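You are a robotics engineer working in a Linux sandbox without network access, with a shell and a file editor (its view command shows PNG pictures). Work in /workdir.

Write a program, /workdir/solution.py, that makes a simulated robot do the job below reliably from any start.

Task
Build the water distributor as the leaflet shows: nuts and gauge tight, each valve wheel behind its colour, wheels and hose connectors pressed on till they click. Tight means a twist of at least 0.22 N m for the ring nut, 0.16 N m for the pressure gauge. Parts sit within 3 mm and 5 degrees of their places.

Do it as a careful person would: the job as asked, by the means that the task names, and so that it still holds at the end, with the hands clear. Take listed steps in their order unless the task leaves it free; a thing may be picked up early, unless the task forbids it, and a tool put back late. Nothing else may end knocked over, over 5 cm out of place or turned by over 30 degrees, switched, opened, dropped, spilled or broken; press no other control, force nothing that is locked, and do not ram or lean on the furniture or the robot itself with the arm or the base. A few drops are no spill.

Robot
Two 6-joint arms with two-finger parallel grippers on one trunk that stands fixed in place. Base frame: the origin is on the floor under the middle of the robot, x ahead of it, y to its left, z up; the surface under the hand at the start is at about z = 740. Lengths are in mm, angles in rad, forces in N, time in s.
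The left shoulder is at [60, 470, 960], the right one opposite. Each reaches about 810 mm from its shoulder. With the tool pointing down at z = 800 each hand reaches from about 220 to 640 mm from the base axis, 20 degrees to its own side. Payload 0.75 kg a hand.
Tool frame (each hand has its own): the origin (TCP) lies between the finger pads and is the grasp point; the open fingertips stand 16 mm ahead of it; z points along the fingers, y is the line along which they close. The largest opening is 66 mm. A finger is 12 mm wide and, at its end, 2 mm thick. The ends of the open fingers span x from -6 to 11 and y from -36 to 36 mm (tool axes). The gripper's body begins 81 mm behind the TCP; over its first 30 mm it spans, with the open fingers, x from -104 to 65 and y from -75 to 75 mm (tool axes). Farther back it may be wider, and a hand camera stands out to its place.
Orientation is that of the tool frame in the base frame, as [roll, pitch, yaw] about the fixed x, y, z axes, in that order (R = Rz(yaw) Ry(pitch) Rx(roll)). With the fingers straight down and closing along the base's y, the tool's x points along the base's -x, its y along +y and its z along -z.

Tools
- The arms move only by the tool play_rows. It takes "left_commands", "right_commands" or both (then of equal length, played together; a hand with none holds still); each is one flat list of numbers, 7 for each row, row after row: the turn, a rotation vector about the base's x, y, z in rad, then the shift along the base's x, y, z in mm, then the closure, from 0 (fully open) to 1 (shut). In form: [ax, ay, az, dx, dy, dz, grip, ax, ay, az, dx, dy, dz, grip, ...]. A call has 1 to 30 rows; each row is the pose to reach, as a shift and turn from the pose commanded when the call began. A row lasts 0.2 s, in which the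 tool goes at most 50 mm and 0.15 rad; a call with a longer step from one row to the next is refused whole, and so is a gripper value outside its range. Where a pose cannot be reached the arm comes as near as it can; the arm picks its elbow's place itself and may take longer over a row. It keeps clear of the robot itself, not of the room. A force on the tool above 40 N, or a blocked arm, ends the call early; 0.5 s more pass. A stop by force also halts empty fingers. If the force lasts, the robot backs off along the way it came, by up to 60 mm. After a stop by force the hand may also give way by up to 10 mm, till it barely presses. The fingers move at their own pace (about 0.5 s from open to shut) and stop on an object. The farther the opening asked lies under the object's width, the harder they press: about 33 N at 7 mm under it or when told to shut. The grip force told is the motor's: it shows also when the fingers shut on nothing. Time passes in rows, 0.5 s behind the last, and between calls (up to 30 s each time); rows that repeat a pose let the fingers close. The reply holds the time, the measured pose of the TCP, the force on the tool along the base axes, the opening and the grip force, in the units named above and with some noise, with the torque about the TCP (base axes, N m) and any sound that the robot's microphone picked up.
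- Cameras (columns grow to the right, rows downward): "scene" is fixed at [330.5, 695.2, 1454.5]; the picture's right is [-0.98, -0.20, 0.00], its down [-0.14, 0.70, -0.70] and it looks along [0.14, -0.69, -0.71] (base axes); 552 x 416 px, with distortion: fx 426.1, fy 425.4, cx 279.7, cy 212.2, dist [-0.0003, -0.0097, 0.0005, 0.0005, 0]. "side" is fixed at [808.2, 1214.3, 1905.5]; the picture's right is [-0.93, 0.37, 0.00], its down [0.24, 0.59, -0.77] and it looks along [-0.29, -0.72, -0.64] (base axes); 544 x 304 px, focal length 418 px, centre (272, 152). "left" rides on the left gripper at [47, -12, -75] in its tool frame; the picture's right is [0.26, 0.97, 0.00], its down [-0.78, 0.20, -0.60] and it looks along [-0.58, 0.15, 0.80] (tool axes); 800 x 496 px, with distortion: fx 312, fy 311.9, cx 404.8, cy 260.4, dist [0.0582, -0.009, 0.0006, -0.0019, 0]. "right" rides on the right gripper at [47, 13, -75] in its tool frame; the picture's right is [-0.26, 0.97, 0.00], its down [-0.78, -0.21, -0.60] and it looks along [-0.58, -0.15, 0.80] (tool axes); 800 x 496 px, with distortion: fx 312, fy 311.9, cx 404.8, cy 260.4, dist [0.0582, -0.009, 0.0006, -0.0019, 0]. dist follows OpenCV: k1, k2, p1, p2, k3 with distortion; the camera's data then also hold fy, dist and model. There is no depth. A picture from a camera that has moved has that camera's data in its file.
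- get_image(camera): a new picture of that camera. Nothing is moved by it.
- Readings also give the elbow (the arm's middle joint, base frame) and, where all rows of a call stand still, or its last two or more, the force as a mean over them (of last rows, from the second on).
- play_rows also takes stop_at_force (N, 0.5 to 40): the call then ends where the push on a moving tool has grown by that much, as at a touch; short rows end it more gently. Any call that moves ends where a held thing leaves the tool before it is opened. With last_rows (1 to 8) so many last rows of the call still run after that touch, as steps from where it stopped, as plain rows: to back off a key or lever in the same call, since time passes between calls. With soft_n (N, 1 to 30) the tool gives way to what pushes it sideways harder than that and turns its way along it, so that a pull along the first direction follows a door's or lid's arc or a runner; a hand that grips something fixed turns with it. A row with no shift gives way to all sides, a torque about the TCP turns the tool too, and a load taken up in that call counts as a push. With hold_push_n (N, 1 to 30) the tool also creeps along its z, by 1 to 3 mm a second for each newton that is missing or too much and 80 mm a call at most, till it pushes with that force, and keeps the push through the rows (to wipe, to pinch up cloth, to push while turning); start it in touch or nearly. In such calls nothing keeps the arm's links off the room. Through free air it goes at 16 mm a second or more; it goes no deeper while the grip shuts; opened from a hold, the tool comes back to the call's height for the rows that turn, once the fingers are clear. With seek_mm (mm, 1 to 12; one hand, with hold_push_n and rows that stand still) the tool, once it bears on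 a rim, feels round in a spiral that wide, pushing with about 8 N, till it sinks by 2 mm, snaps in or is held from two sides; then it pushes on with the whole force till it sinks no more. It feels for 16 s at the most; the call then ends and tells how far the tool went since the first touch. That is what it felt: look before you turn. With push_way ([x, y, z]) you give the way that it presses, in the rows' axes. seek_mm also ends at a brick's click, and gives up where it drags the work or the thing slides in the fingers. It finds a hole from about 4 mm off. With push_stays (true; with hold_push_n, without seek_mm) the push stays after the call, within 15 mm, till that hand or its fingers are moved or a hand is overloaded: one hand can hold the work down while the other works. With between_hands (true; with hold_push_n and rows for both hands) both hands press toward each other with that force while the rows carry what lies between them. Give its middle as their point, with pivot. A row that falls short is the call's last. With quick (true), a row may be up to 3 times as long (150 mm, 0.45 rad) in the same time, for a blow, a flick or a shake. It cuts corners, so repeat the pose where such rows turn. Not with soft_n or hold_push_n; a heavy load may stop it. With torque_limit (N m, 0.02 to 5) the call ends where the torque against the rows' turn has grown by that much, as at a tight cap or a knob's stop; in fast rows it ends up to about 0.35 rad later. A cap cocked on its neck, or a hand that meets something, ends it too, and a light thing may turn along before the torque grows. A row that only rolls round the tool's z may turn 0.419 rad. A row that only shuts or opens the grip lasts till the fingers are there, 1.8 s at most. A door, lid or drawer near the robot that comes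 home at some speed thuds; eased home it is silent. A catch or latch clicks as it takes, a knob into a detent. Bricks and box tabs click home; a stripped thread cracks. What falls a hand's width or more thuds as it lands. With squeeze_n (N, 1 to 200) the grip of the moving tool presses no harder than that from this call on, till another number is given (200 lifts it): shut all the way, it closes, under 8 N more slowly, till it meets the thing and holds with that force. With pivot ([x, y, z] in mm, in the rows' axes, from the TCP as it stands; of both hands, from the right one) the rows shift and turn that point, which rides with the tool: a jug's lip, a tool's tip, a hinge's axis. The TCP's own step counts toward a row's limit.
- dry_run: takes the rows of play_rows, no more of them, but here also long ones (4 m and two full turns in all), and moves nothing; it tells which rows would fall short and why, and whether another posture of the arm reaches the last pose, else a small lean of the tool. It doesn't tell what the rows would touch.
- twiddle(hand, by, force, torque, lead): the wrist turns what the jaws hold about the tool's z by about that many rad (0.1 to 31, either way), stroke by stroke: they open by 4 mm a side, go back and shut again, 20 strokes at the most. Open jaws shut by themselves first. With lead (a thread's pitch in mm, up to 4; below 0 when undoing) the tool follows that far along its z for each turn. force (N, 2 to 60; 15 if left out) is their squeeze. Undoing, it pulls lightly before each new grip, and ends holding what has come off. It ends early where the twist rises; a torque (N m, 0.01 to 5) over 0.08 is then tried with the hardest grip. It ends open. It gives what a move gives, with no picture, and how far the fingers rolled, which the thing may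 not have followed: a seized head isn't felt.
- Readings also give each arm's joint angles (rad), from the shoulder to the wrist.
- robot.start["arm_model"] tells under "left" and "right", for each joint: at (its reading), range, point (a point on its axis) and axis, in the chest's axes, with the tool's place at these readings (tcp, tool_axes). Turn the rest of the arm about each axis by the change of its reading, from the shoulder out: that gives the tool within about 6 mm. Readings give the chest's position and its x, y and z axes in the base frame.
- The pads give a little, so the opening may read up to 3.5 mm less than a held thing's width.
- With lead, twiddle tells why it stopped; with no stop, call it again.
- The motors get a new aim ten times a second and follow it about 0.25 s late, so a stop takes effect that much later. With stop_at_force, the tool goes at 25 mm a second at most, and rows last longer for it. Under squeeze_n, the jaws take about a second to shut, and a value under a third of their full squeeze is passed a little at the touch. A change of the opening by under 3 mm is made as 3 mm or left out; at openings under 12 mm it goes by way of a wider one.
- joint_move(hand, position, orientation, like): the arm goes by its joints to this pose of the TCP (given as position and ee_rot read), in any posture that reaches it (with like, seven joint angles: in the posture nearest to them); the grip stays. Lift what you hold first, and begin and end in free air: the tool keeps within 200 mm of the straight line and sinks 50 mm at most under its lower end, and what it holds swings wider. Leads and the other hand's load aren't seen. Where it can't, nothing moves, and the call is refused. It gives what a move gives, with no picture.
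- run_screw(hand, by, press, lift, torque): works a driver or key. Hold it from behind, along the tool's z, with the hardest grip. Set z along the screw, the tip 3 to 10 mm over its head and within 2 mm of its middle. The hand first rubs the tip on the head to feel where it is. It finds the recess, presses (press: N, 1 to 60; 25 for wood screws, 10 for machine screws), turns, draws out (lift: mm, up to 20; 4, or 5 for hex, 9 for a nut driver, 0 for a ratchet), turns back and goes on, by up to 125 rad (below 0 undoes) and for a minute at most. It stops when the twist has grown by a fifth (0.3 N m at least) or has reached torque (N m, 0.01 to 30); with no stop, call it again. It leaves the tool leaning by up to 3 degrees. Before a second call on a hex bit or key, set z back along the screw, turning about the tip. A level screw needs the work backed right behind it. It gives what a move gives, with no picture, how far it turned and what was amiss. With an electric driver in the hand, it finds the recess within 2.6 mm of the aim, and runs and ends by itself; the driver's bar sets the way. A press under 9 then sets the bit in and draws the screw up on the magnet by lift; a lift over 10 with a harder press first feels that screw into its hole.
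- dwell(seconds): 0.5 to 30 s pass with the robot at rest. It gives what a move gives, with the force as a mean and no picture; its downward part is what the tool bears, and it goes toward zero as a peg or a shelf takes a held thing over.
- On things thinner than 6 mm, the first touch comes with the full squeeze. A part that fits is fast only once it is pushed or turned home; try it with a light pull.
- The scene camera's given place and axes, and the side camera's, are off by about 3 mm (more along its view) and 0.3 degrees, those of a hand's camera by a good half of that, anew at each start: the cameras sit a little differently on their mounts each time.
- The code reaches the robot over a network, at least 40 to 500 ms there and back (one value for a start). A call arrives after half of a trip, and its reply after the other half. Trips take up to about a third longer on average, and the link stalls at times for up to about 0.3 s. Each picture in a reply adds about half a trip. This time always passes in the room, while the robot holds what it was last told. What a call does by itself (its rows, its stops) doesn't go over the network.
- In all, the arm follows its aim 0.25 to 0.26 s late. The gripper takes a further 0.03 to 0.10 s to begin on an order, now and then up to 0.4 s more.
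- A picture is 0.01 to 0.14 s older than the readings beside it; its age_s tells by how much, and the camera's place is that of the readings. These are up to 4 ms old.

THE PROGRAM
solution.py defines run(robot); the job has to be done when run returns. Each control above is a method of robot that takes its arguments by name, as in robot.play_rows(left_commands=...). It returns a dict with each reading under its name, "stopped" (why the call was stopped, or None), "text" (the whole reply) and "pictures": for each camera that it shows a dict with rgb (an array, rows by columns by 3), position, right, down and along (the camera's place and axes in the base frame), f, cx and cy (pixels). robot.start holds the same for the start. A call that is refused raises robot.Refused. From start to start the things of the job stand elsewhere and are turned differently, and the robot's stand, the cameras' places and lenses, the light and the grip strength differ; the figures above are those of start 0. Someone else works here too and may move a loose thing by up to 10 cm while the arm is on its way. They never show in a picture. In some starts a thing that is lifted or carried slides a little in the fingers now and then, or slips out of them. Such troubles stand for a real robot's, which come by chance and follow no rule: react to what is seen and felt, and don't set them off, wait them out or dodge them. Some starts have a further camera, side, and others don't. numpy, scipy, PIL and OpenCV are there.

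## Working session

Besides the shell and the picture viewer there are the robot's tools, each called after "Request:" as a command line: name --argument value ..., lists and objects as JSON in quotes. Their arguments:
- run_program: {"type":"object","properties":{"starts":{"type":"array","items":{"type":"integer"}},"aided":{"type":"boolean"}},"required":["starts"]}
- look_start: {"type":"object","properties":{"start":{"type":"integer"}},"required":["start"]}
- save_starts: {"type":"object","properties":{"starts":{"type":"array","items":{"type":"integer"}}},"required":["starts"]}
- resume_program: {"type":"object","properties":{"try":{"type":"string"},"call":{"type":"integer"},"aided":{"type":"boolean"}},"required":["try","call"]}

Start 0 reads:
clock: 0.0
left_position: [282.1, 67.3, 1085.8]
left_ee_rot: [3.121, -0.01, 3.138]
left_ft_force: [-0.1, 0.9, -0.8]
left_ft_torque: [-0.01, 0.0, 0.03]
left_width: 65.9
left_gripper_force: 0.0
left_joint angles: [1.066, 0.408, 0.0, 0.913, 0.0, 1.843, 1.063]
left_elbow: [143.8, 318.0, 1211.9]
right_position: [356.6, -216.7, 992.1]
right_ee_rot: [-3.128, -0.018, -3.138]
right_ft_force: [-0.1, -0.1, -0.5]
right_ft_torque: [0.05, -0.01, -0.01]
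right_width: 65.9
right_gripper_force: 0.0
right_joint angles: [0.707, 0.138, 0.0, 1.625, 0.002, 1.403, 0.703]
right_elbow: [136.0, -405.0, 1249.0]
chest position: [-0.1, -0.1, 959.9]
chest axes: [[1.0, -0.0002, 0.0], [0.0002, 1.0, 0.0], [0.0, 0.0, 1.0]]
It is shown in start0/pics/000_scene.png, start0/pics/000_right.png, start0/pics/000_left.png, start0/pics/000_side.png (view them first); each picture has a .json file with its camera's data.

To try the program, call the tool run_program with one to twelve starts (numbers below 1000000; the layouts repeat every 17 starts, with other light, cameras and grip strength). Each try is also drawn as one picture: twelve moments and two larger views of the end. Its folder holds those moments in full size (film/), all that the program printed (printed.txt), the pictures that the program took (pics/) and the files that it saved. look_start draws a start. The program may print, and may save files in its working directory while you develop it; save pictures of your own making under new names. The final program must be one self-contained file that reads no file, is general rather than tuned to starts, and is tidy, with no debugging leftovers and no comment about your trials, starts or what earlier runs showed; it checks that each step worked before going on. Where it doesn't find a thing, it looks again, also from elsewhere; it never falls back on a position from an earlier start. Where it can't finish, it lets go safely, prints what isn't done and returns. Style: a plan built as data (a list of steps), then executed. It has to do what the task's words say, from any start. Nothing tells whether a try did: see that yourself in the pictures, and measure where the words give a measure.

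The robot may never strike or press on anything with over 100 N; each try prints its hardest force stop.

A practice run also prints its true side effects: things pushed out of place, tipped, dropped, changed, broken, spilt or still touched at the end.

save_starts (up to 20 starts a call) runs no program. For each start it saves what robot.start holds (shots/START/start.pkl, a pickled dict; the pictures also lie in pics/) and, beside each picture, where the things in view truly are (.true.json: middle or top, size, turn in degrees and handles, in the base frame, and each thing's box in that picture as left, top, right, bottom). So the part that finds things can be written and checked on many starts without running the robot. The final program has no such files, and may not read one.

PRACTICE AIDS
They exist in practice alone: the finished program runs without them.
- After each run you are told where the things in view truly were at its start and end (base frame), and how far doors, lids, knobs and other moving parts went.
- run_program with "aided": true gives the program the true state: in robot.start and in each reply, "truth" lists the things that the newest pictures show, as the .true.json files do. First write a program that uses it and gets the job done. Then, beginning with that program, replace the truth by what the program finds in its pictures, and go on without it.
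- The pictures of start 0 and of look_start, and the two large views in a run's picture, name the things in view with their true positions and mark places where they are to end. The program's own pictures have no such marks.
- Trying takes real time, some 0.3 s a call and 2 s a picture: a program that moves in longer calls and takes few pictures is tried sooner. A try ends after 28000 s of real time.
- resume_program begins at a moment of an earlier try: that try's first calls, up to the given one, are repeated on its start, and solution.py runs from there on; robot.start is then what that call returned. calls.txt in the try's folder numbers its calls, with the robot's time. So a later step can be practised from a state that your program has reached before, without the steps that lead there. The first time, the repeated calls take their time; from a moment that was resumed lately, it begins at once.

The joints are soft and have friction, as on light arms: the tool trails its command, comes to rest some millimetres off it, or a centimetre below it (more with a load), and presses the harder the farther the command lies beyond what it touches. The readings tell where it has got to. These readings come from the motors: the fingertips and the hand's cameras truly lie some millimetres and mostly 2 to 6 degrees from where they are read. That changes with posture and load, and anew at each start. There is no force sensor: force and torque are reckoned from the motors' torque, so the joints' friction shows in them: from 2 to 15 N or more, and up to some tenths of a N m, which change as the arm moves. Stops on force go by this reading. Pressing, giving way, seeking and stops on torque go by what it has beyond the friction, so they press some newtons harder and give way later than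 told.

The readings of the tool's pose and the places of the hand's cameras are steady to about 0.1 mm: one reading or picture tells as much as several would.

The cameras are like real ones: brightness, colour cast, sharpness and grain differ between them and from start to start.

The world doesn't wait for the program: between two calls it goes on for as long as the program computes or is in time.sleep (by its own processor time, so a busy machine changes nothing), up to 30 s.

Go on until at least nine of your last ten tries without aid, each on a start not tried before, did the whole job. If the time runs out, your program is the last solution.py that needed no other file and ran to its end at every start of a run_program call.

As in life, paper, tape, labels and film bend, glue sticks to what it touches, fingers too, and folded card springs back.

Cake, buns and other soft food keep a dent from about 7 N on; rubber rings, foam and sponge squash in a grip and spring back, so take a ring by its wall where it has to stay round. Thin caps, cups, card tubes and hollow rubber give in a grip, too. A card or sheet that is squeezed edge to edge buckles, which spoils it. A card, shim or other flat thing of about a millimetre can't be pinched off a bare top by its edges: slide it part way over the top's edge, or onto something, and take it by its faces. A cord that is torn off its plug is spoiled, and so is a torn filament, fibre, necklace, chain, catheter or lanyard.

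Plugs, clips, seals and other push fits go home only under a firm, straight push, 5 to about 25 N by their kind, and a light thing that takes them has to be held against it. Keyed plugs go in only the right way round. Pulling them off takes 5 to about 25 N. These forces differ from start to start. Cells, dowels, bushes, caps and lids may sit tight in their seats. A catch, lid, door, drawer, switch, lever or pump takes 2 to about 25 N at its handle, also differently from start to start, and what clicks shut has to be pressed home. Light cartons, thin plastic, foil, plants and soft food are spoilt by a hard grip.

```bash
cd /workdir; ls -laR . | head -50; for f in start0/pics/*.json; do echo $f; cat $f; echo; done; nproc; python3 -V
```

```text
.:
total 16
drwxr-xr-x  4 agent agent 4096 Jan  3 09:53 .
drwxr-xr-x 22 root  root  4096 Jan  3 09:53 ..
drwxr-xr-x  2 agent agent 4096 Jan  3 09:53 pics
drwxr-xr-x  3 agent agent 4096 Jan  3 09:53 start0

./pics:
total 8
drwxr-xr-x 2 agent agent 4096 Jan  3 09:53 .
drwxr-xr-x 4 agent agent 4096 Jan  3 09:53 ..

./start0:
total 12
drwxr-xr-x 3 agent agent 4096 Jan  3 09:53 .
drwxr-xr-x 4 agent agent 4096 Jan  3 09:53 ..
drwxr-xr-x 2 agent agent 4096 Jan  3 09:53 pics

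./start0/pics:
total 1700
drwxr-xr-x 2 agent agent   4096 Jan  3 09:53 .
drwxr-xr-x 3 agent agent   4096 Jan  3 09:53 ..
-rw-r--r-- 1 agent agent    272 Jan  1  1970 000_left.json
-rw-r--r-- 1 agent agent 635402 Jan  1  1970 000_left.png
-rw-r--r-- 1 agent agent    274 Jan  1  1970 000_right.json
-rw-r--r-- 1 agent agent 452248 Jan  1  1970 000_right.png
-rw-r--r-- 1 agent agent    274 Jan  1  1970 000_scene.json
-rw-r--r-- 1 agent agent 340624 Jan  1  1970 000_scene.png
-rw-r--r-- 1 agent agent    196 Jan  1  1970 000_side.json
-rw-r--r-- 1 agent agent 278197 Jan  1  1970 000_side.png
start0/pics/000_left.json
{"position": [236.5, 52.9, 1161.8], "right": [-0.2519, 0.9675, 0.023], "down": [0.7831, 0.1898, 0.5922], "along": [0.5687, 0.1672, -0.8054], "f": 312.0, "cx": 404.8, "cy": 260.4, "fy": 311.9, "dist": [0.0582, -0.009, 0.0006, -0.0019, 0], "model": "radial", "age_s": 0.026}
start0/pics/000_right.json
{"position": [309.9, -203.1, 1069.0], "right": [0.2529, 0.9673, -0.0192], "down": [0.7867, -0.194, 0.5861], "along": [0.5632, -0.1634, -0.81], "f": 312.0, "cx": 404.8, "cy": 260.4, "fy": 311.9, "dist": [0.0582, -0.009, 0.0006, -0.0019, 0], "model": "radial", "age_s": 0.047}
start0/pics/000_scene.json
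{"position": [330.5, 695.2, 1454.5], "right": [-0.98, -0.1989, 0.0], "down": [-0.1414, 0.6967, -0.7033], "along": [0.1399, -0.6892, -0.7109], "f": 426.1, "cx": 279.7, "cy": 212.2, "fy": 425.4, "dist": [-0.0003, -0.0097, 0.0005, 0.0005, 0], "model": "radial", "age_s": 0.053}
start0/pics/000_side.json
{"position": [808.2, 1214.3, 1905.5], "right": [-0.9288, 0.3705, 0.0], "down": [0.2357, 0.5908, -0.7717], "along": [-0.2859, -0.7167, -0.636], "f": 417.6, "cx": 272.0, "cy": 152.0, "age_s": 0.025}
2
Python 3.13.15
```

View /workdir/start0/pics/000_scene.png

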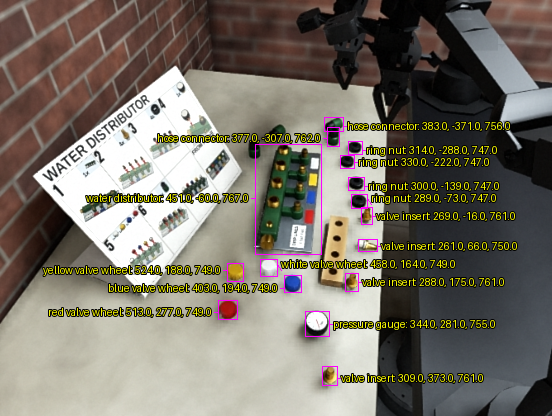

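View /workdir/start0/pics/000_right.png

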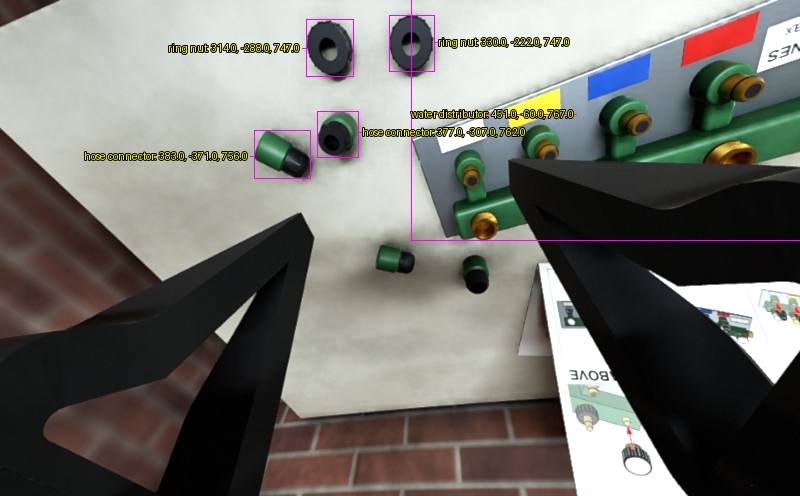

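View /workdir/start0/pics/000_left.png

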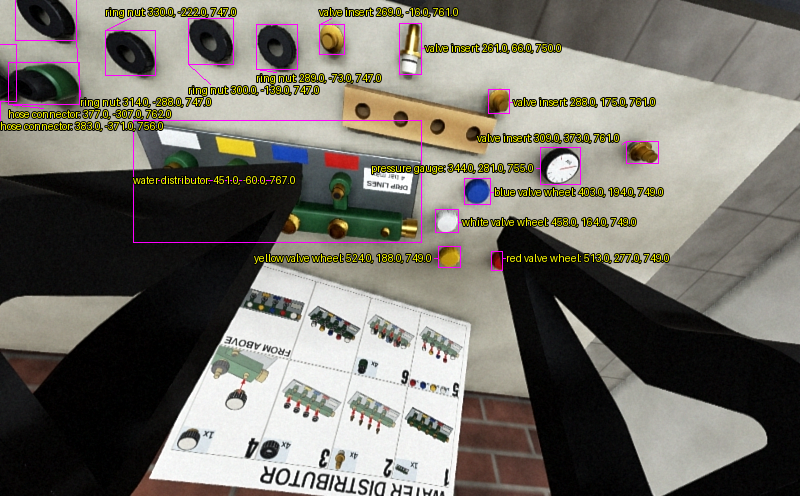

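View /workdir/start0/pics/000_side.png

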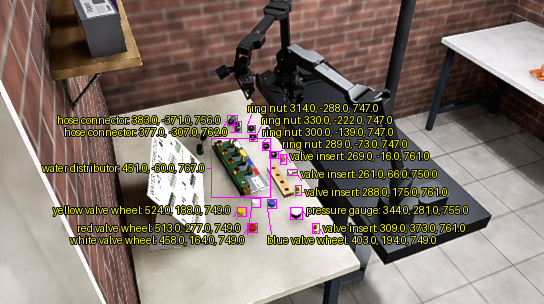

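Request:
save_starts --starts '[0,1,2,3,4,5,6,7,8,9,10,11,12,13,14,15,16]'

```text
shots/0: start.pkl, pics/000_scene.true.json, pics/000_right.true.json, pics/000_left.true.json, pics/000_side.true.json
shots/1: start.pkl, pics/000_scene.true.json, pics/000_right.true.json, pics/000_left.true.json, pics/000_side.true.json
shots/2: start.pkl, pics/000_scene.true.json, pics/000_right.true.json, pics/000_left.true.json, pics/000_side.true.json
shots/3: start.pkl, pics/000_scene.true.json, pics/000_right.true.json, pics/000_left.true.json, pics/000_side.true.json
shots/4: start.pkl, pics/000_scene.true.json, pics/000_right.true.json, pics/000_left.true.json, pics/000_side.true.json
shots/5: start.pkl, pics/000_scene.true.json, pics/000_right.true.json, pics/000_left.true.json, pics/000_side.true.json
shots/6: start.pkl, pics/000_scene.true.json, pics/000_right.true.json, pics/000_left.true.json, pics/000_side.true.json
shots/7: start.pkl, pics/000_scene.true.json, pics/000_right.true.json, pics/000_left.true.json, pics/000_side.true.json
shots/8: start.pkl, pics/000_scene.true.json, pics/000_right.true.json, pics/000_left.true.json, pics/000_side.true.json
shots/9: start.pkl, pics/000_scene.true.json, pics/000_right.true.json, pics/000_left.true.json, pics/000_side.true.json
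shots/10: start.pkl, pics/000_scene.true.json, pics/000_right.true.json, pics/000_left.true.json, pics/000_side.true.json
shots/11: start.pkl, pics/000_scene.true.json, pics/000_right.true.json, pics/000_left.true.json, pics/000_side.true.json
shots/12: start.pkl, pics/000_scene.true.json, pics/000_right.true.json, pics/000_left.true.json, pics/000_side.true.json
shots/13: start.pkl, pics/000_scene.true.json, pics/000_right.true.json, pics/000_left.true.json, pics/000_side.true.json
shots/14: start.pkl, pics/000_scene.true.json, pics/000_right.true.json, pics/000_left.true.json, pics/000_side.true.json
shots/15: start.pkl, pics/000_scene.true.json, pics/000_right.true.json, pics/000_left.true.json, pics/000_side.true.json
shots/16: start.pkl, pics/000_scene.true.json, pics/000_right.true.json, pics/000_left.true.json, pics/000_side.true.json
```

```bash
cd /workdir; ls -R shots | head -40; python3 -c "
import pickle
d=pickle.load(open('shots/0/start.pkl','rb'))
for k,v in d.items():
    if k=='pictures':
        for c,p in v.items(): print(c,{a:(b if a!='rgb' else b.shape) for a,b in p.items()})
    else: print(k,v)
"; cat shots/0/pics/*scene.true.json; pip list 2>/dev/null; free -g; which gcc g++ cc
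```

```text
shots:
0
1
10
11
12
13
14
15
16
2
3
4
5
6
7
8
9

shots/0:
pics
start.pkl

shots/0/pics:
000_left.json
000_left.png
000_left.true.json
000_right.json
000_right.png
000_right.true.json
000_scene.json
000_scene.png
000_scene.true.json
000_side.json
000_side.png
000_side.true.json

shots/1:
pics
start.pkl
stopped None
text clock: 0.0
left_position: [282.1, 67.3, 1085.8]
left_ee_rot: [3.121, -0.01, 3.138]
left_ft_force: [-0.1, 0.9, -0.8]
left_ft_torque: [-0.01, 0.0, 0.03]
left_width: 65.9
left_gripper_force: 0.0
left_joint angles: [1.066, 0.408, 0.0, 0.913, 0.0, 1.843, 1.063]
left_elbow: [143.8, 318.0, 1211.9]
right_position: [356.6, -216.7, 992.1]
right_ee_rot: [-3.128, -0.018, -3.138]
right_ft_force: [-0.1, -0.1, -0.5]
right_ft_torque: [0.05, -0.01, -0.01]
right_width: 65.9
right_gripper_force: 0.0
right_joint angles: [0.707, 0.138, 0.0, 1.625, 0.002, 1.403, 0.703]
right_elbow: [136.0, -405.0, 1249.0]
chest position: [-0.1, -0.1, 959.9]
chest axes: [[1.0, -0.0002, 0.0], [0.0002, 1.0, 0.0], [0.0, 0.0, 1.0]]
clock 0.0
left_position [282.1, 67.3, 1085.8]
left_ee_rot [3.121, -0.01, 3.138]
left_ft_force [-0.1, 0.9, -0.8]
left_ft_torque [-0.01, 0.0, 0.03]
left_width 65.9
left_gripper_force 0.0
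left_joint angles [1.066, 0.408, 0.0, 0.913, 0.0, 1.843, 1.063]
left_elbow [143.8, 318.0, 1211.9]
right_position [356.6, -216.7, 992.1]
right_ee_rot [-3.128, -0.018, -3.138]
right_ft_force [-0.1, -0.1, -0.5]
right_ft_torque [0.05, -0.01, -0.01]
right_width 65.9
right_gripper_force 0.0
right_joint angles [0.707, 0.138, 0.0, 1.625, 0.002, 1.403, 0.703]
right_elbow [136.0, -405.0, 1249.0]
chest position [-0.1, -0.1, 959.9]
chest axes [[1.0, -0.0002, 0.0], [0.0002, 1.0, 0.0], [0.0, 0.0, 1.0]]
scene {'position': array([ 330.5,  695.2, 1454.5]), 'right': array([-0.98  , -0.1989,  0.    ]), 'down': array([-0.1414,  0.6967, -0.7033]), 'along': array([ 0.1399, -0.6892, -0.7109]), 'f': 426.1, 'cx': 279.7, 'cy': 212.2, 'fy': 425.4, 'dist': array([-0.0003, -0.0097,  0.0005,  0.0005,  0.    ]), 'model': 'radial', 'age_s': 0.053, 'rgb': (416, 552, 3)}
right {'position': array([ 309.9, -203.1, 1069. ]), 'right': array([ 0.2529,  0.9673, -0.0192]), 'down': array([ 0.7867, -0.194 ,  0.5861]), 'along': array([ 0.5632, -0.1634, -0.81  ]), 'f': 312.0, 'cx': 404.8, 'cy': 260.4, 'fy': 311.9, 'dist': array([ 0.0582, -0.009 ,  0.0006, -0.0019,  0.    ]), 'model': 'radial', 'age_s': 0.047, 'rgb': (496, 800, 3)}
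left {'position': array([ 236.5,   52.9, 1161.8]), 'right': array([-0.2519,  0.9675,  0.023 ]), 'down': array([0.7831, 0.1898, 0.5922]), 'along': array([ 0.5687,  0.1672, -0.8054]), 'f': 312.0, 'cx': 404.8, 'cy': 260.4, 'fy': 311.9, 'dist': array([ 0.0582, -0.009 ,  0.0006, -0.0019,  0.    ]), 'model': 'radial', 'age_s': 0.026, 'rgb': (496, 800, 3)}
side {'position': array([ 808.2, 1214.3, 1905.5]), 'right': array([-0.9288,  0.3705,  0.    ]), 'down': array([ 0.2357,  0.5908, -0.7717]), 'along': array([-0.2859, -0.7167, -0.636 ]), 'f': 417.6, 'cx': 272.0, 'cy': 152.0, 'age_s': 0.025, 'rgb': (304, 544, 3)}
arm_model {'left': {'at': [1.06709, 0.40911, 0.0, 0.91333, 0.00017, 1.84377, 1.06256], 'range': [[-3.05433, 3.05433], [-1.81514, 1.22173], [0.0, 0.0], [0.03491, 3.10669], [-3.05433, 3.05433], [-1.8326, 2.19911], [-3.05433, 3.05433]], 'point': [[60.0, 470.0, -48.0], [60.0, 470.0, 0.0], [60.0, 470.0, 0.0], [144.0, 317.6, 251.5], [237.6, 147.9, 300.7], [284.4, 63.0, 325.3], [283.1, 65.2, 220.6]], 'axis': [[0.0, 0.0, -1.0], [0.8758, 0.4827, 0.0], [0.0, 0.0, 0.0], [0.8758, 0.4827, 0.0], [-0.4679, 0.8489, -0.2458], [0.8758, 0.4827, -0.0002], [0.012, -0.0213, 0.9997]], 'slides': [False, False, False, False, False, False, False], 'tcp': [282.0, 67.2, 125.6], 'tool_axes': [[-0.9999, 0.0035, 0.0113], [0.0038, 0.9998, 0.0213], [-0.0112, 0.0213, -0.9997]]}, 'right': {'at': [0.70686, 0.13788, 0.0, 1.6249, 0.00105, 1.40255, 0.7025], 'range': [[-3.05433, 3.05433], [-1.81514, 1.22173], [0.0, 0.0], [0.03491, 3.10669], [-3.05433, 3.05433], [-1.8326, 2.19911], [-3.05433, 3.05433]], 'point': [[60.0, -470.0, -48.1], [60.0, -470.0, 0.0], [60.0, -470.0, 0.0], [136.2, -404.9, 289.0], [285.5, -277.4, 250.8], [360.1, -213.7, 231.8], [358.2, -215.2, 127.0]], 'axis': [[0.0, 0.0, 1.0], [-0.6494, 0.7604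, 0.0], [0.0, 0.0, 0.0], [-0.6494, 0.7604, 0.0], [0.7465, 0.6375, -0.1907], [-0.6493, 0.7605, 0.0011], [-0.0188, -0.0146, -0.9997]], 'slides': [False, False, False, False, False, False, False], 'tcp': [356.5, -216.6, 32.1], 'tool_axes': [[-0.9998, -0.0032, 0.018], [-0.0035, 0.9999, -0.0145], [-0.018, -0.0146, -0.9997]]}}
{"time_s": 0.0, "things": [{"name": "water distributor", "centre": [451.0, -60.0, 767.0], "size": [357.0, 124.0, 54.0], "yaw": -86.0, "tilt": 0, "foot_top_z": [740.0, 794.0], "box": [255, 144, 321, 254]}, {"name": "valve insert", "centre": [288.0, 175.0, 761.0], "size": [24.0, 24.0, 42.0], "yaw": 114.0, "tilt": 0, "foot_top_z": [740.0, 782.0], "box": [345, 273, 358, 291]}, {"name": "valve insert", "centre": [309.0, 373.0, 761.0], "size": [24.0, 24.0, 42.0], "yaw": 42.0, "tilt": 0, "foot_top_z": [740.0, 782.0], "box": [322, 366, 337, 385]}, {"name": "valve insert", "centre": [269.0, -16.0, 761.0], "size": [24.0, 24.0, 42.0], "yaw": -71.0, "tilt": 0, "foot_top_z": [740.0, 782.0], "box": [361, 207, 372, 224]}, {"name": "valve insert", "centre": [261.0, 66.0, 750.0], "size": [24.0, 24.0, 42.0], "yaw": 99.0, "tilt": 104, "foot_top_z": [730.0, 771.0], "box": [358, 239, 377, 251]}, {"name": "ring nut", "centre": [289.0, -73.0, 747.0], "size": [36.0, 36.0, 15.0], "yaw": -86.0, "tilt": 0, "foot_top_z": [740.0, 755.0], "box": [351, 194, 367, 208]}, {"name": "ring nut", "centre": [300.0, -139.0, 747.0], "size": [36.0, 36.0, 15.0], "yaw": -100.0, "tilt": 0, "foot_top_z": [740.0, 755.0], "box": [348, 177, 364, 190]}, {"name": "ring nut", "centre": [330.0, -222.0, 747.0], "size": [36.0, 36.0, 15.0], "yaw": -74.0, "tilt": 0, "foot_top_z": [740.0, 755.0], "box": [340, 155, 354, 168]}, {"name": "ring nut", "centre": [314.0, -288.0, 747.0], "size": [36.0, 36.0, 15.0], "yaw":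 -89.0, "tilt": 0, "foot_top_z": [740.0, 755.0], "box": [348, 141, 362, 154]}, {"name": "pressure gauge", "centre": [344.0, 281.0, 755.0], "size": [42.0, 42.0, 30.0], "yaw": -106.0, "tilt": 0, "foot_top_z": [740.0, 770.0], "box": [305, 311, 329, 336]}, {"name": "red valve wheel", "centre": [513.0, 277.0, 749.0], "size": [34.0, 34.0, 18.0], "yaw": -178.0, "tilt": 0, "foot_top_z": [740.0, 757.0], "box": [218, 300, 237, 319]}, {"name": "blue valve wheel", "centre": [403.0, 194.0, 749.0], "size": [34.0, 34.0, 18.0], "yaw": -94.0, "tilt": 0, "foot_top_z": [740.0, 757.0], "box": [284, 275, 301, 292]}, {"name": "yellow valve wheel", "centre": [524.0, 188.0, 749.0], "size": [34.0, 34.0, 18.0], "yaw": -70.0, "tilt": 0, "foot_top_z": [740.0, 757.0], "box": [227, 263, 243, 281]}, {"name": "white valve wheel", "centre": [458.0, 164.0, 749.0], "size": [34.0, 34.0, 18.0], "yaw": -83.0, "tilt": 0, "foot_top_z": [740.0, 757.0], "box": [260, 259, 277, 276]}, {"name": "hose connector", "centre": [377.0, -307.0, 762.0], "size": [32.0, 32.0, 45.0], "yaw": -96.0, "tilt": 0, "foot_top_z": [740.0, 785.0], "box": [327, 127, 339, 146]}, {"name": "hose connector", "centre": [383.0, -371.0, 756.0], "size": [32.0, 32.0, 45.0], "yaw": 41.0, "tilt": 95, "foot_top_z": [738.0, 774.0], "box": [324, 117, 343, 131]}]}               total        used        free      shared  buff/cache   available
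Mem:               3           0           3           0           0           3
Swap:              0           0           0which: no gcc in (/usr/local/sbin:/usr/local/bin:/usr/sbin:/usr/bin:/sbin:/bin)
which: no g++ in (/usr/local/sbin:/usr/local/bin:/usr/sbin:/usr/bin:/sbin:/bin)
which: no cc in (/usr/local/sbin:/usr/local/bin:/usr/sbin:/usr/bin:/sbin:/bin)
```

```bash
cd /workdir; python3 -c "
import json,glob,pickle
for s in range(17):
    seen={}
    for f in sorted(glob.glob(f'shots/{s}/pics/*.true.json')):
        for t in json.load(open(f))['things']:
            seen[(t['name'],tuple(t['centre']))]=t
    d=pickle.load(open(f'shots/{s}/start.pkl','rb'))
    print('START',s,list(d['pictures']),d['left_position'],d['right_position'],d['chest position'],d['pictures']['scene']['position'],d['pictures']['scene']['rgb'].shape,d['pictures']['left']['rgb'].shape,d['pictures']['left']['f'])
    for k in sorted(seen):
        t=seen[k]; print('   ',t['name'],[int(x) for x in t['centre']],[int(x) for x in t['size']],t['yaw'],t['tilt'],{a:b for a,b in t.items() if a not in ('name','centre','size','yaw','tilt','box','foot_top_z')} or '')
" > /tmp/all.txt; head -80 /tmp/all.txt; grep -E "START|distrib" /tmp/all.txt; python3 -c "
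import cv2,scipy,numpy;print(cv2.__version__,scipy.__version__,numpy.__version__)"; python3 -c "help('modules')" 2>/dev/null | tail -80 | tr -s ' ' | tr '\n' ' '
```

```text
START 0 ['scene', 'right', 'left', 'side'] [282.1, 67.3, 1085.8] [356.6, -216.7, 992.1] [-0.1, -0.1, 959.9] [ 330.5  695.2 1454.5] (416, 552, 3) (496, 800, 3) 312.0
    blue valve wheel [403, 194, 749] [34, 34, 18] -94.0 0 
    hose connector [377, -307, 762] [32, 32, 45] -96.0 0 
    hose connector [383, -371, 756] [32, 32, 45] 41.0 95 
    pressure gauge [344, 281, 755] [42, 42, 30] -106.0 0 
    red valve wheel [513, 277, 749] [34, 34, 18] -178.0 0 
    ring nut [289, -73, 747] [36, 36, 15] -86.0 0 
    ring nut [300, -139, 747] [36, 36, 15] -100.0 0 
    ring nut [314, -288, 747] [36, 36, 15] -89.0 0 
    ring nut [330, -222, 747] [36, 36, 15] -74.0 0 
    valve insert [261, 66, 750] [24, 24, 42] 99.0 104 
    valve insert [269, -16, 761] [24, 24, 42] -71.0 0 
    valve insert [288, 175, 761] [24, 24, 42] 114.0 0 
    valve insert [309, 373, 761] [24, 24, 42] 42.0 0 
    water distributor [451, -60, 767] [357, 124, 54] -86.0 0 
    white valve wheel [458, 164, 749] [34, 34, 18] -83.0 0 
    yellow valve wheel [524, 188, 749] [34, 34, 18] -70.0 0 
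START 1 ['scene', 'right', 'left', 'side'] [332.2, 120.1, 985.7] [308.8, -172.0, 1084.9] [-0.1, 0.1, 960.1] [-572.7 1051.2 1742. ] (416, 552, 3) (496, 800, 3) 312.0
    blue valve wheel [447, 242, 749] [34, 34, 18] -102.0 0 
    hose connector [393, -299, 762] [32, 32, 45] -76.0 0 
    hose connector [590, -250, 762] [32, 32, 45] -72.0 0 
    pressure gauge [404, 354, 755] [42, 42, 30] -95.0 0 
    red valve wheel [588, 270, 749] [34, 34, 18] -61.0 0 
    ring nut [376, -32, 747] [36, 36, 15] 12.0 0 
    ring nut [432, -156, 747] [36, 36, 15] -78.0 0 
    ring nut [433, -88, 747] [36, 36, 15] -90.0 0 
    ring nut [442, -8, 747] [36, 36, 15] -70.0 0 
    valve insert [309, 113, 761] [24, 24, 42] -175.0 0 
    valve insert [318, -149, 761] [24, 24, 42] 5.0 0 
    valve insert [389, 292, 761] [24, 24, 42] -126.0 0 
    valve insert [648, 304, 761] [24, 24, 42] -132.0 0 
    water distributor [553, -1, 767] [357, 124, 54] -91.0 0 
    white valve wheel [507, 321, 749] [34, 34, 18] -68.0 0 
    yellow valve wheel [525, 236, 749] [34, 34, 18] 123.0 0 
START 2 ['scene', 'right', 'left', 'side'] [360.4, 211.8, 1001.7] [337.3, -100.8, 1037.5] [0.1, 0.0, 960.2] [ 834.6  688.7 1457. ] (416, 552, 3) (496, 800, 3) 312.0
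    blue valve wheel [467, 352, 749] [34, 34, 18] -93.0 0 
    hose connector [433, -231, 756] [32, 32, 45] -28.0 95 
    hose connector [457, -146, 762] [32, 32, 45] -73.0 0 
    pressure gauge [355, 423, 755] [42, 42, 30] -74.0 0 
    red valve wheel [634, 443, 749] [34, 34, 18] -101.0 0 
    ring nut [325, -70, 747] [36, 36, 15] -66.0 0 
    ring nut [336, 98, 747] [36, 36, 15] -97.0 0 
    ring nut [381, -136, 747] [36, 36, 15] -77.0 0 
    ring nut [400, 2, 747] [36, 36, 15] 115.0 0 
    valve insert [318, 197, 761] [24, 24, 42] -127.0 0 
    valve insert [411, 130, 761] [24, 24, 42] 39.0 0 
    valve insert [415, 270, 761] [24, 24, 42] -30.0 0 
    valve insert [617, -55, 761] [24, 24, 42] -29.0 0 
    water distributor [507, 103, 767] [357, 124, 54] -90.0 0 
    white valve wheel [577, 442, 749] [34, 34, 18] 175.0 0 
    yellow valve wheel [619, 362, 749] [34, 34, 18] -84.0 0 
START 3 ['scene', 'right', 'left', 'side'] [335.7, 109.4, 982.0] [322.1, -144.6, 1028.2] [0.0, -0.2, 960.0] [ 274.4 -714.5 1369.6] (416, 552, 3) (496, 800, 3) 312.0
    blue valve wheel [386, 305, 749] [34, 34, 18] 111.0 0 
    hose connector [414, -190, 762] [32, 32, 45] -98.0 0 
    hose connector [533, -188, 762] [32, 32, 45] -72.0 0 
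    pressure gauge [307, 339, 755] [42, 42, 30] -99.0 0 
    red valve wheel [559, 335, 749] [34, 34, 18] -134.0 0 
    ring nut [284, 38, 747] [36, 36, 15] -103.0 0 
    ring nut [315, -54, 747] [36, 36, 15] -89.0 0 
    ring nut [319, -114, 747] [36, 36, 15] -101.0 0 
    ring nut [335, -182, 747] [36, 36, 15] -108.0 0 
    valve insert [408, 479, 761] [24, 24, 42] -165.0 0 
    valve insert [557, -111, 761] [24, 24, 42] 6.0 0 
    valve insert [565, 13, 761] [24, 24, 42] -18.0 0 
    valve insert [642, 239, 761] [24, 24, 42] 133.0 0 
    water distributor [432, 49, 767] [357, 124, 54] -93.0 0 
    white valve wheel [347, 402, 749] [34, 34, 18] -63.0 0 
    yellow valve wheel [475, 332, 749] [34, 34, 18] -79.0 0 
START 4 ['scene', 'right', 'left', 'side'] [410.0, 254.9, 1015.2] [271.5, -99.0, 1068.5] [0.1, 0.0, 960.0] [ 239.1 -577.  1449.4] (416, 552, 3) (496, 800, 3) 312.0
    blue valve wheel [491, 365, 749] [34, 34, 18] -79.0 0 
    hose connector [431, -226, 762] [32, 32, 45] -113.0 0 
    hose connector [476, -61, 762] [32, 32, 45] -90.0 0 
    pressure gauge [440, 440, 755] [42, 42, 30] -98.0 0 
    red valve wheel [675, 450, 749] [34, 34, 18] -76.0 0 
    ring nut [394, -127, 747] [36, 36, 15] -81.0 0 
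    ring nut [420, 93, 747] [36, 36, 15] -21.0 0 
    ring nut [486, -142, 747] [36, 36, 15] -66.0 0 
    ring nut [489, 46, 747] [36, 36, 15] -61.0 0 
    valve insert [369, -9, 761] [24, 24, 42] -22.0 0 
    valve insert [398, 372, 761] [24, 24, 42] 34.0 0 
START 0 ['scene', 'right', 'left', 'side'] [282.1, 67.3, 1085.8] [356.6, -216.7, 992.1] [-0.1, -0.1, 959.9] [ 330.5  695.2 1454.5] (416, 552, 3) (496, 800, 3) 312.0
    water distributor [451, -60, 767] [357, 124, 54] -86.0 0 
START 1 ['scene', 'right', 'left', 'side'] [332.2, 120.1, 985.7] [308.8, -172.0, 1084.9] [-0.1, 0.1, 960.1] [-572.7 1051.2 1742. ] (416, 552, 3) (496, 800, 3) 312.0
    water distributor [553, -1, 767] [357, 124, 54] -91.0 0 
START 2 ['scene', 'right', 'left', 'side'] [360.4, 211.8, 1001.7] [337.3, -100.8, 1037.5] [0.1, 0.0, 960.2] [ 834.6  688.7 1457. ] (416, 552, 3) (496, 800, 3) 312.0
    water distributor [507, 103, 767] [357, 124, 54] -90.0 0 
START 3 ['scene', 'right', 'left', 'side'] [335.7, 109.4, 982.0] [322.1, -144.6, 1028.2] [0.0, -0.2, 960.0] [ 274.4 -714.5 1369.6] (416, 552, 3) (496, 800, 3) 312.0
    water distributor [432, 49, 767] [357, 124, 54] -93.0 0 
START 4 ['scene', 'right', 'left', 'side'] [410.0, 254.9, 1015.2] [271.5, -99.0, 1068.5] [0.1, 0.0, 960.0] [ 239.1 -577.  1449.4] (416, 552, 3) (496, 800, 3) 312.0
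    water distributor [601, 82, 767] [357, 124, 54] -90.0 0 
START 5 ['scene', 'right', 'left', 'side'] [451.4, 298.7, 980.7] [338.2, -99.4, 1037.7] [0.0, 0.1, 959.8] [ 706.9 -258.7 1655. ] (416, 552, 3) (496, 800, 3) 312.0
    water distributor [444, 48, 767] [357, 124, 54] -91.0 0 
START 6 ['scene', 'right', 'left', 'side'] [322.3, 145.4, 1032.9] [269.5, -103.2, 1059.4] [0.0, -0.2, 959.9] [ 382.4  727.2 1466.3] (416, 552, 3) (496, 800, 3) 312.0
    water distributor [531, 4, 767] [357, 124, 54] -88.0 0 
START 7 ['scene', 'right', 'left', 'side'] [313.2, 165.3, 1078.0] [306.8, -174.9, 1067.2] [0.3, -0.0, 960.0] [  53.7  969.9 1696.4] (416, 552, 3) (496, 800, 3) 312.0
    water distributor [510, 21, 767] [357, 124, 54] -92.0 0 
START 8 ['scene', 'right', 'left', 'side'] [269.6, 107.0, 1074.4] [317.2, -155.8, 1034.3] [0.2, -0.1, 960.1] [-236.8 -720.8 2226.1] (416, 552, 3) (496, 800, 3) 312.0
    water distributor [572, -31, 767] [357, 124, 54] -93.0 0 
START 9 ['scene', 'right', 'left', 'side'] [385.1, 269.7, 1073.2] [386.4, -154.8, 958.5] [0.1, 0.1, 960.0] [ -30.1 -343.4 1628.4] (416, 552, 3) (496, 800, 3) 312.0
    water distributor [495, 91, 767] [357, 124, 54] -92.0 0 
START 10 ['scene', 'right', 'left', 'side'] [326.2, 137.3, 1028.3] [319.2, -151.2, 1065.6] [0.1, 0.0, 960.0] [ 330.8  790.  1359.5] (416, 552, 3) (496, 800, 3) 312.0
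    water distributor [507, 3, 767] [357, 124, 54] -90.0 0 
START 11 ['scene', 'right', 'left', 'side'] [385.2, 161.4, 978.9] [314.5, -161.9, 1071.1] [0.1, -0.2, 959.9] [ 522.4 -649.9 1447.9] (416, 552, 3) (496, 800, 3) 312.0
    water distributor [516, 25, 767] [357, 124, 54] -87.0 0 
START 12 ['scene', 'right', 'left', 'side'] [280.8, 66.9, 1047.3] [343.4, -237.4, 1033.7] [0.1, -0.2, 960.0] [-168.8  832.6 2165.4] (416, 552, 3) (496, 800, 3) 312.0
    water distributor [479, -78, 767] [357, 124, 54] -91.0 0 
START 13 ['scene', 'right', 'left', 'side'] [259.2, 129.5, 1087.4] [335.5, -107.4, 1038.3] [0.0, 0.2, 960.0] [ 335.   762.6 1477.7] (416, 552, 3) (496, 800, 3) 312.0
    water distributor [495, 61, 767] [357, 124, 54] -82.0 0 
START 14 ['scene', 'right', 'left', 'side'] [279.6, 75.1, 1049.3] [416.8, -323.5, 1009.9] [-0.1, 0.0, 960.1] [-322.2  951.6 2052.8] (416, 552, 3) (496, 800, 3) 312.0
    water distributor [445, -40, 767] [357, 124, 54] -93.0 0 
START 15 ['scene', 'right', 'left', 'side'] [277.7, 81.1, 1077.6] [265.7, -113.5, 1077.2] [0.2, 0.1, 959.9] [ 293.6  633.4 1604.6] (416, 552, 3) (496, 800, 3) 312.0
    water distributor [558, -13, 767] [357, 124, 54] -92.0 0 
START 16 ['scene', 'right', 'left', 'side'] [331.5, 121.2, 984.9] [392.6, -266.9, 995.1] [-0.0, -0.0, 960.0] [ 315.3 1078.1 1561.7] (416, 552, 3) (496, 800, 3) 312.0
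    water distributor [544, -26, 767] [357, 124, 54] -94.0 0 
4.12.0 1.16.1 2.3.5
__future__ _string fileinput resource __hello__ _strptime fnmatch rlcompleter __phello__ _struct fractions robot_link _abc _suggestions fsspec runpy _aix_support _symtable ftplib sched _android_support _sysconfig functools scipy _apple_support _sysconfigdata__linux_x86_64-linux-gnu gc secrets _ast _testbuffer genericpath select _asyncio _testcapi getopt selectors _bisect _testclinic getpass shelve _blake2 _testclinic_limited gettext shlex _bz2 _testexternalinspection glfw shutil _codecs _testimportmultiple glob signal _codecs_cn _testinternalcapi graphlib site _codecs_hk _testlimitedcapi grp smtplib _codecs_iso2022 _testmultiphase gzip socket _codecs_jp _testsinglephase hashlib socketserver _codecs_kr _thread heapq sqlite3 _codecs_tw _threading_local hmac sre_compile _collections _tokenize html sre_constants _collections_abc _tracemalloc http sre_parse _colorize _typing idlelib ssl _compat_pickle _uuid imaplib stat _compression _warnings importlib statistics _contextvars _weakref importlib_resources string _csv _weakrefset inspect stringprep _ctypes _xxtestfuzz io struct _ctypes_test _zoneinfo ipaddress subprocess _curses abc itertools symtable _curses_panel absl json sys _datetime antigravity keyword sysconfig _dbm argparse linecache syslog _decimal array locale tabnanny _elementtree ast logging tarfile _functools asyncio lzma tempfile _gdbm atexit mailbox termios _hashlib base64 marshal test _heapq bdb math textwrap _imp binascii mimetypes this _interpchannels bisect mmap threading _interpqueues builtins modulefinder time _interpreters bz2 mujoco timeit _io cProfile multiprocessing tkinter _ios_support calendar netrc token _json cmath ntpath tokenize _locale cmd nturl2path tomllib _lsprof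 code numbers trace _lzma codecs numpy traceback _markupbase codeop opcode tracemalloc _md5 collections operator tty _multibytecodec colorsys optparse turtle _multiprocessing compileall os turtledemo _opcode concurrent pathlib types _opcode_metadata configparser pdb typing _operator contextlib pickle typing_extensions _osx_support contextvars pickletools unicodedata _pickle copy pkgutil unittest _posixshmem copyreg platform urllib _posixsubprocess csv plistlib uuid _py_abc ctypes poplib venv _pydatetime curses posix warnings _pydecimal cv2 posixpath wave _pyio dataclasses pprint weakref _pylong datetime profile webbrowser _pyrepl dbm pstats wsgiref _queue decimal pty xml _random difflib pwd xmlrpc _sha1 dis py_compile xxlimited _sha2 doctest pyclbr xxlimited_35 _sha3 email pydoc xxsubtype _signal encodings pydoc_data zipapp _sitebuiltins ensurepip pyexpat zipfile _socket enum queue zipimport _sqlite3 errno quopri zipp _sre etils random zlib _ssl faulthandler re zoneinfo  Enter any module name to get more help. Or, type "modules spam" to search for modules whose name or summary contain the string "spam".  
```

```bash
cd /workdir; mkdir -p tmp; python3 -c "
import cv2,numpy as np
for g in range(3):
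    ims=[]
    for s in range(g*6,g*6+6):
        im=cv2.imread(f'shots/{min(s,16)}/pics/000_scene.png'); im=cv2.resize(im,(660,496)); cv2.putText(im,str(s),(5,25),0,1,(0,255,255),2); ims.append(im)
    cv2.imwrite(f'tmp/sc{g}.png',np.vstack([np.hstack(ims[:3]),np.hstack(ims[3:])]))
"
```

```text
(no output)
```

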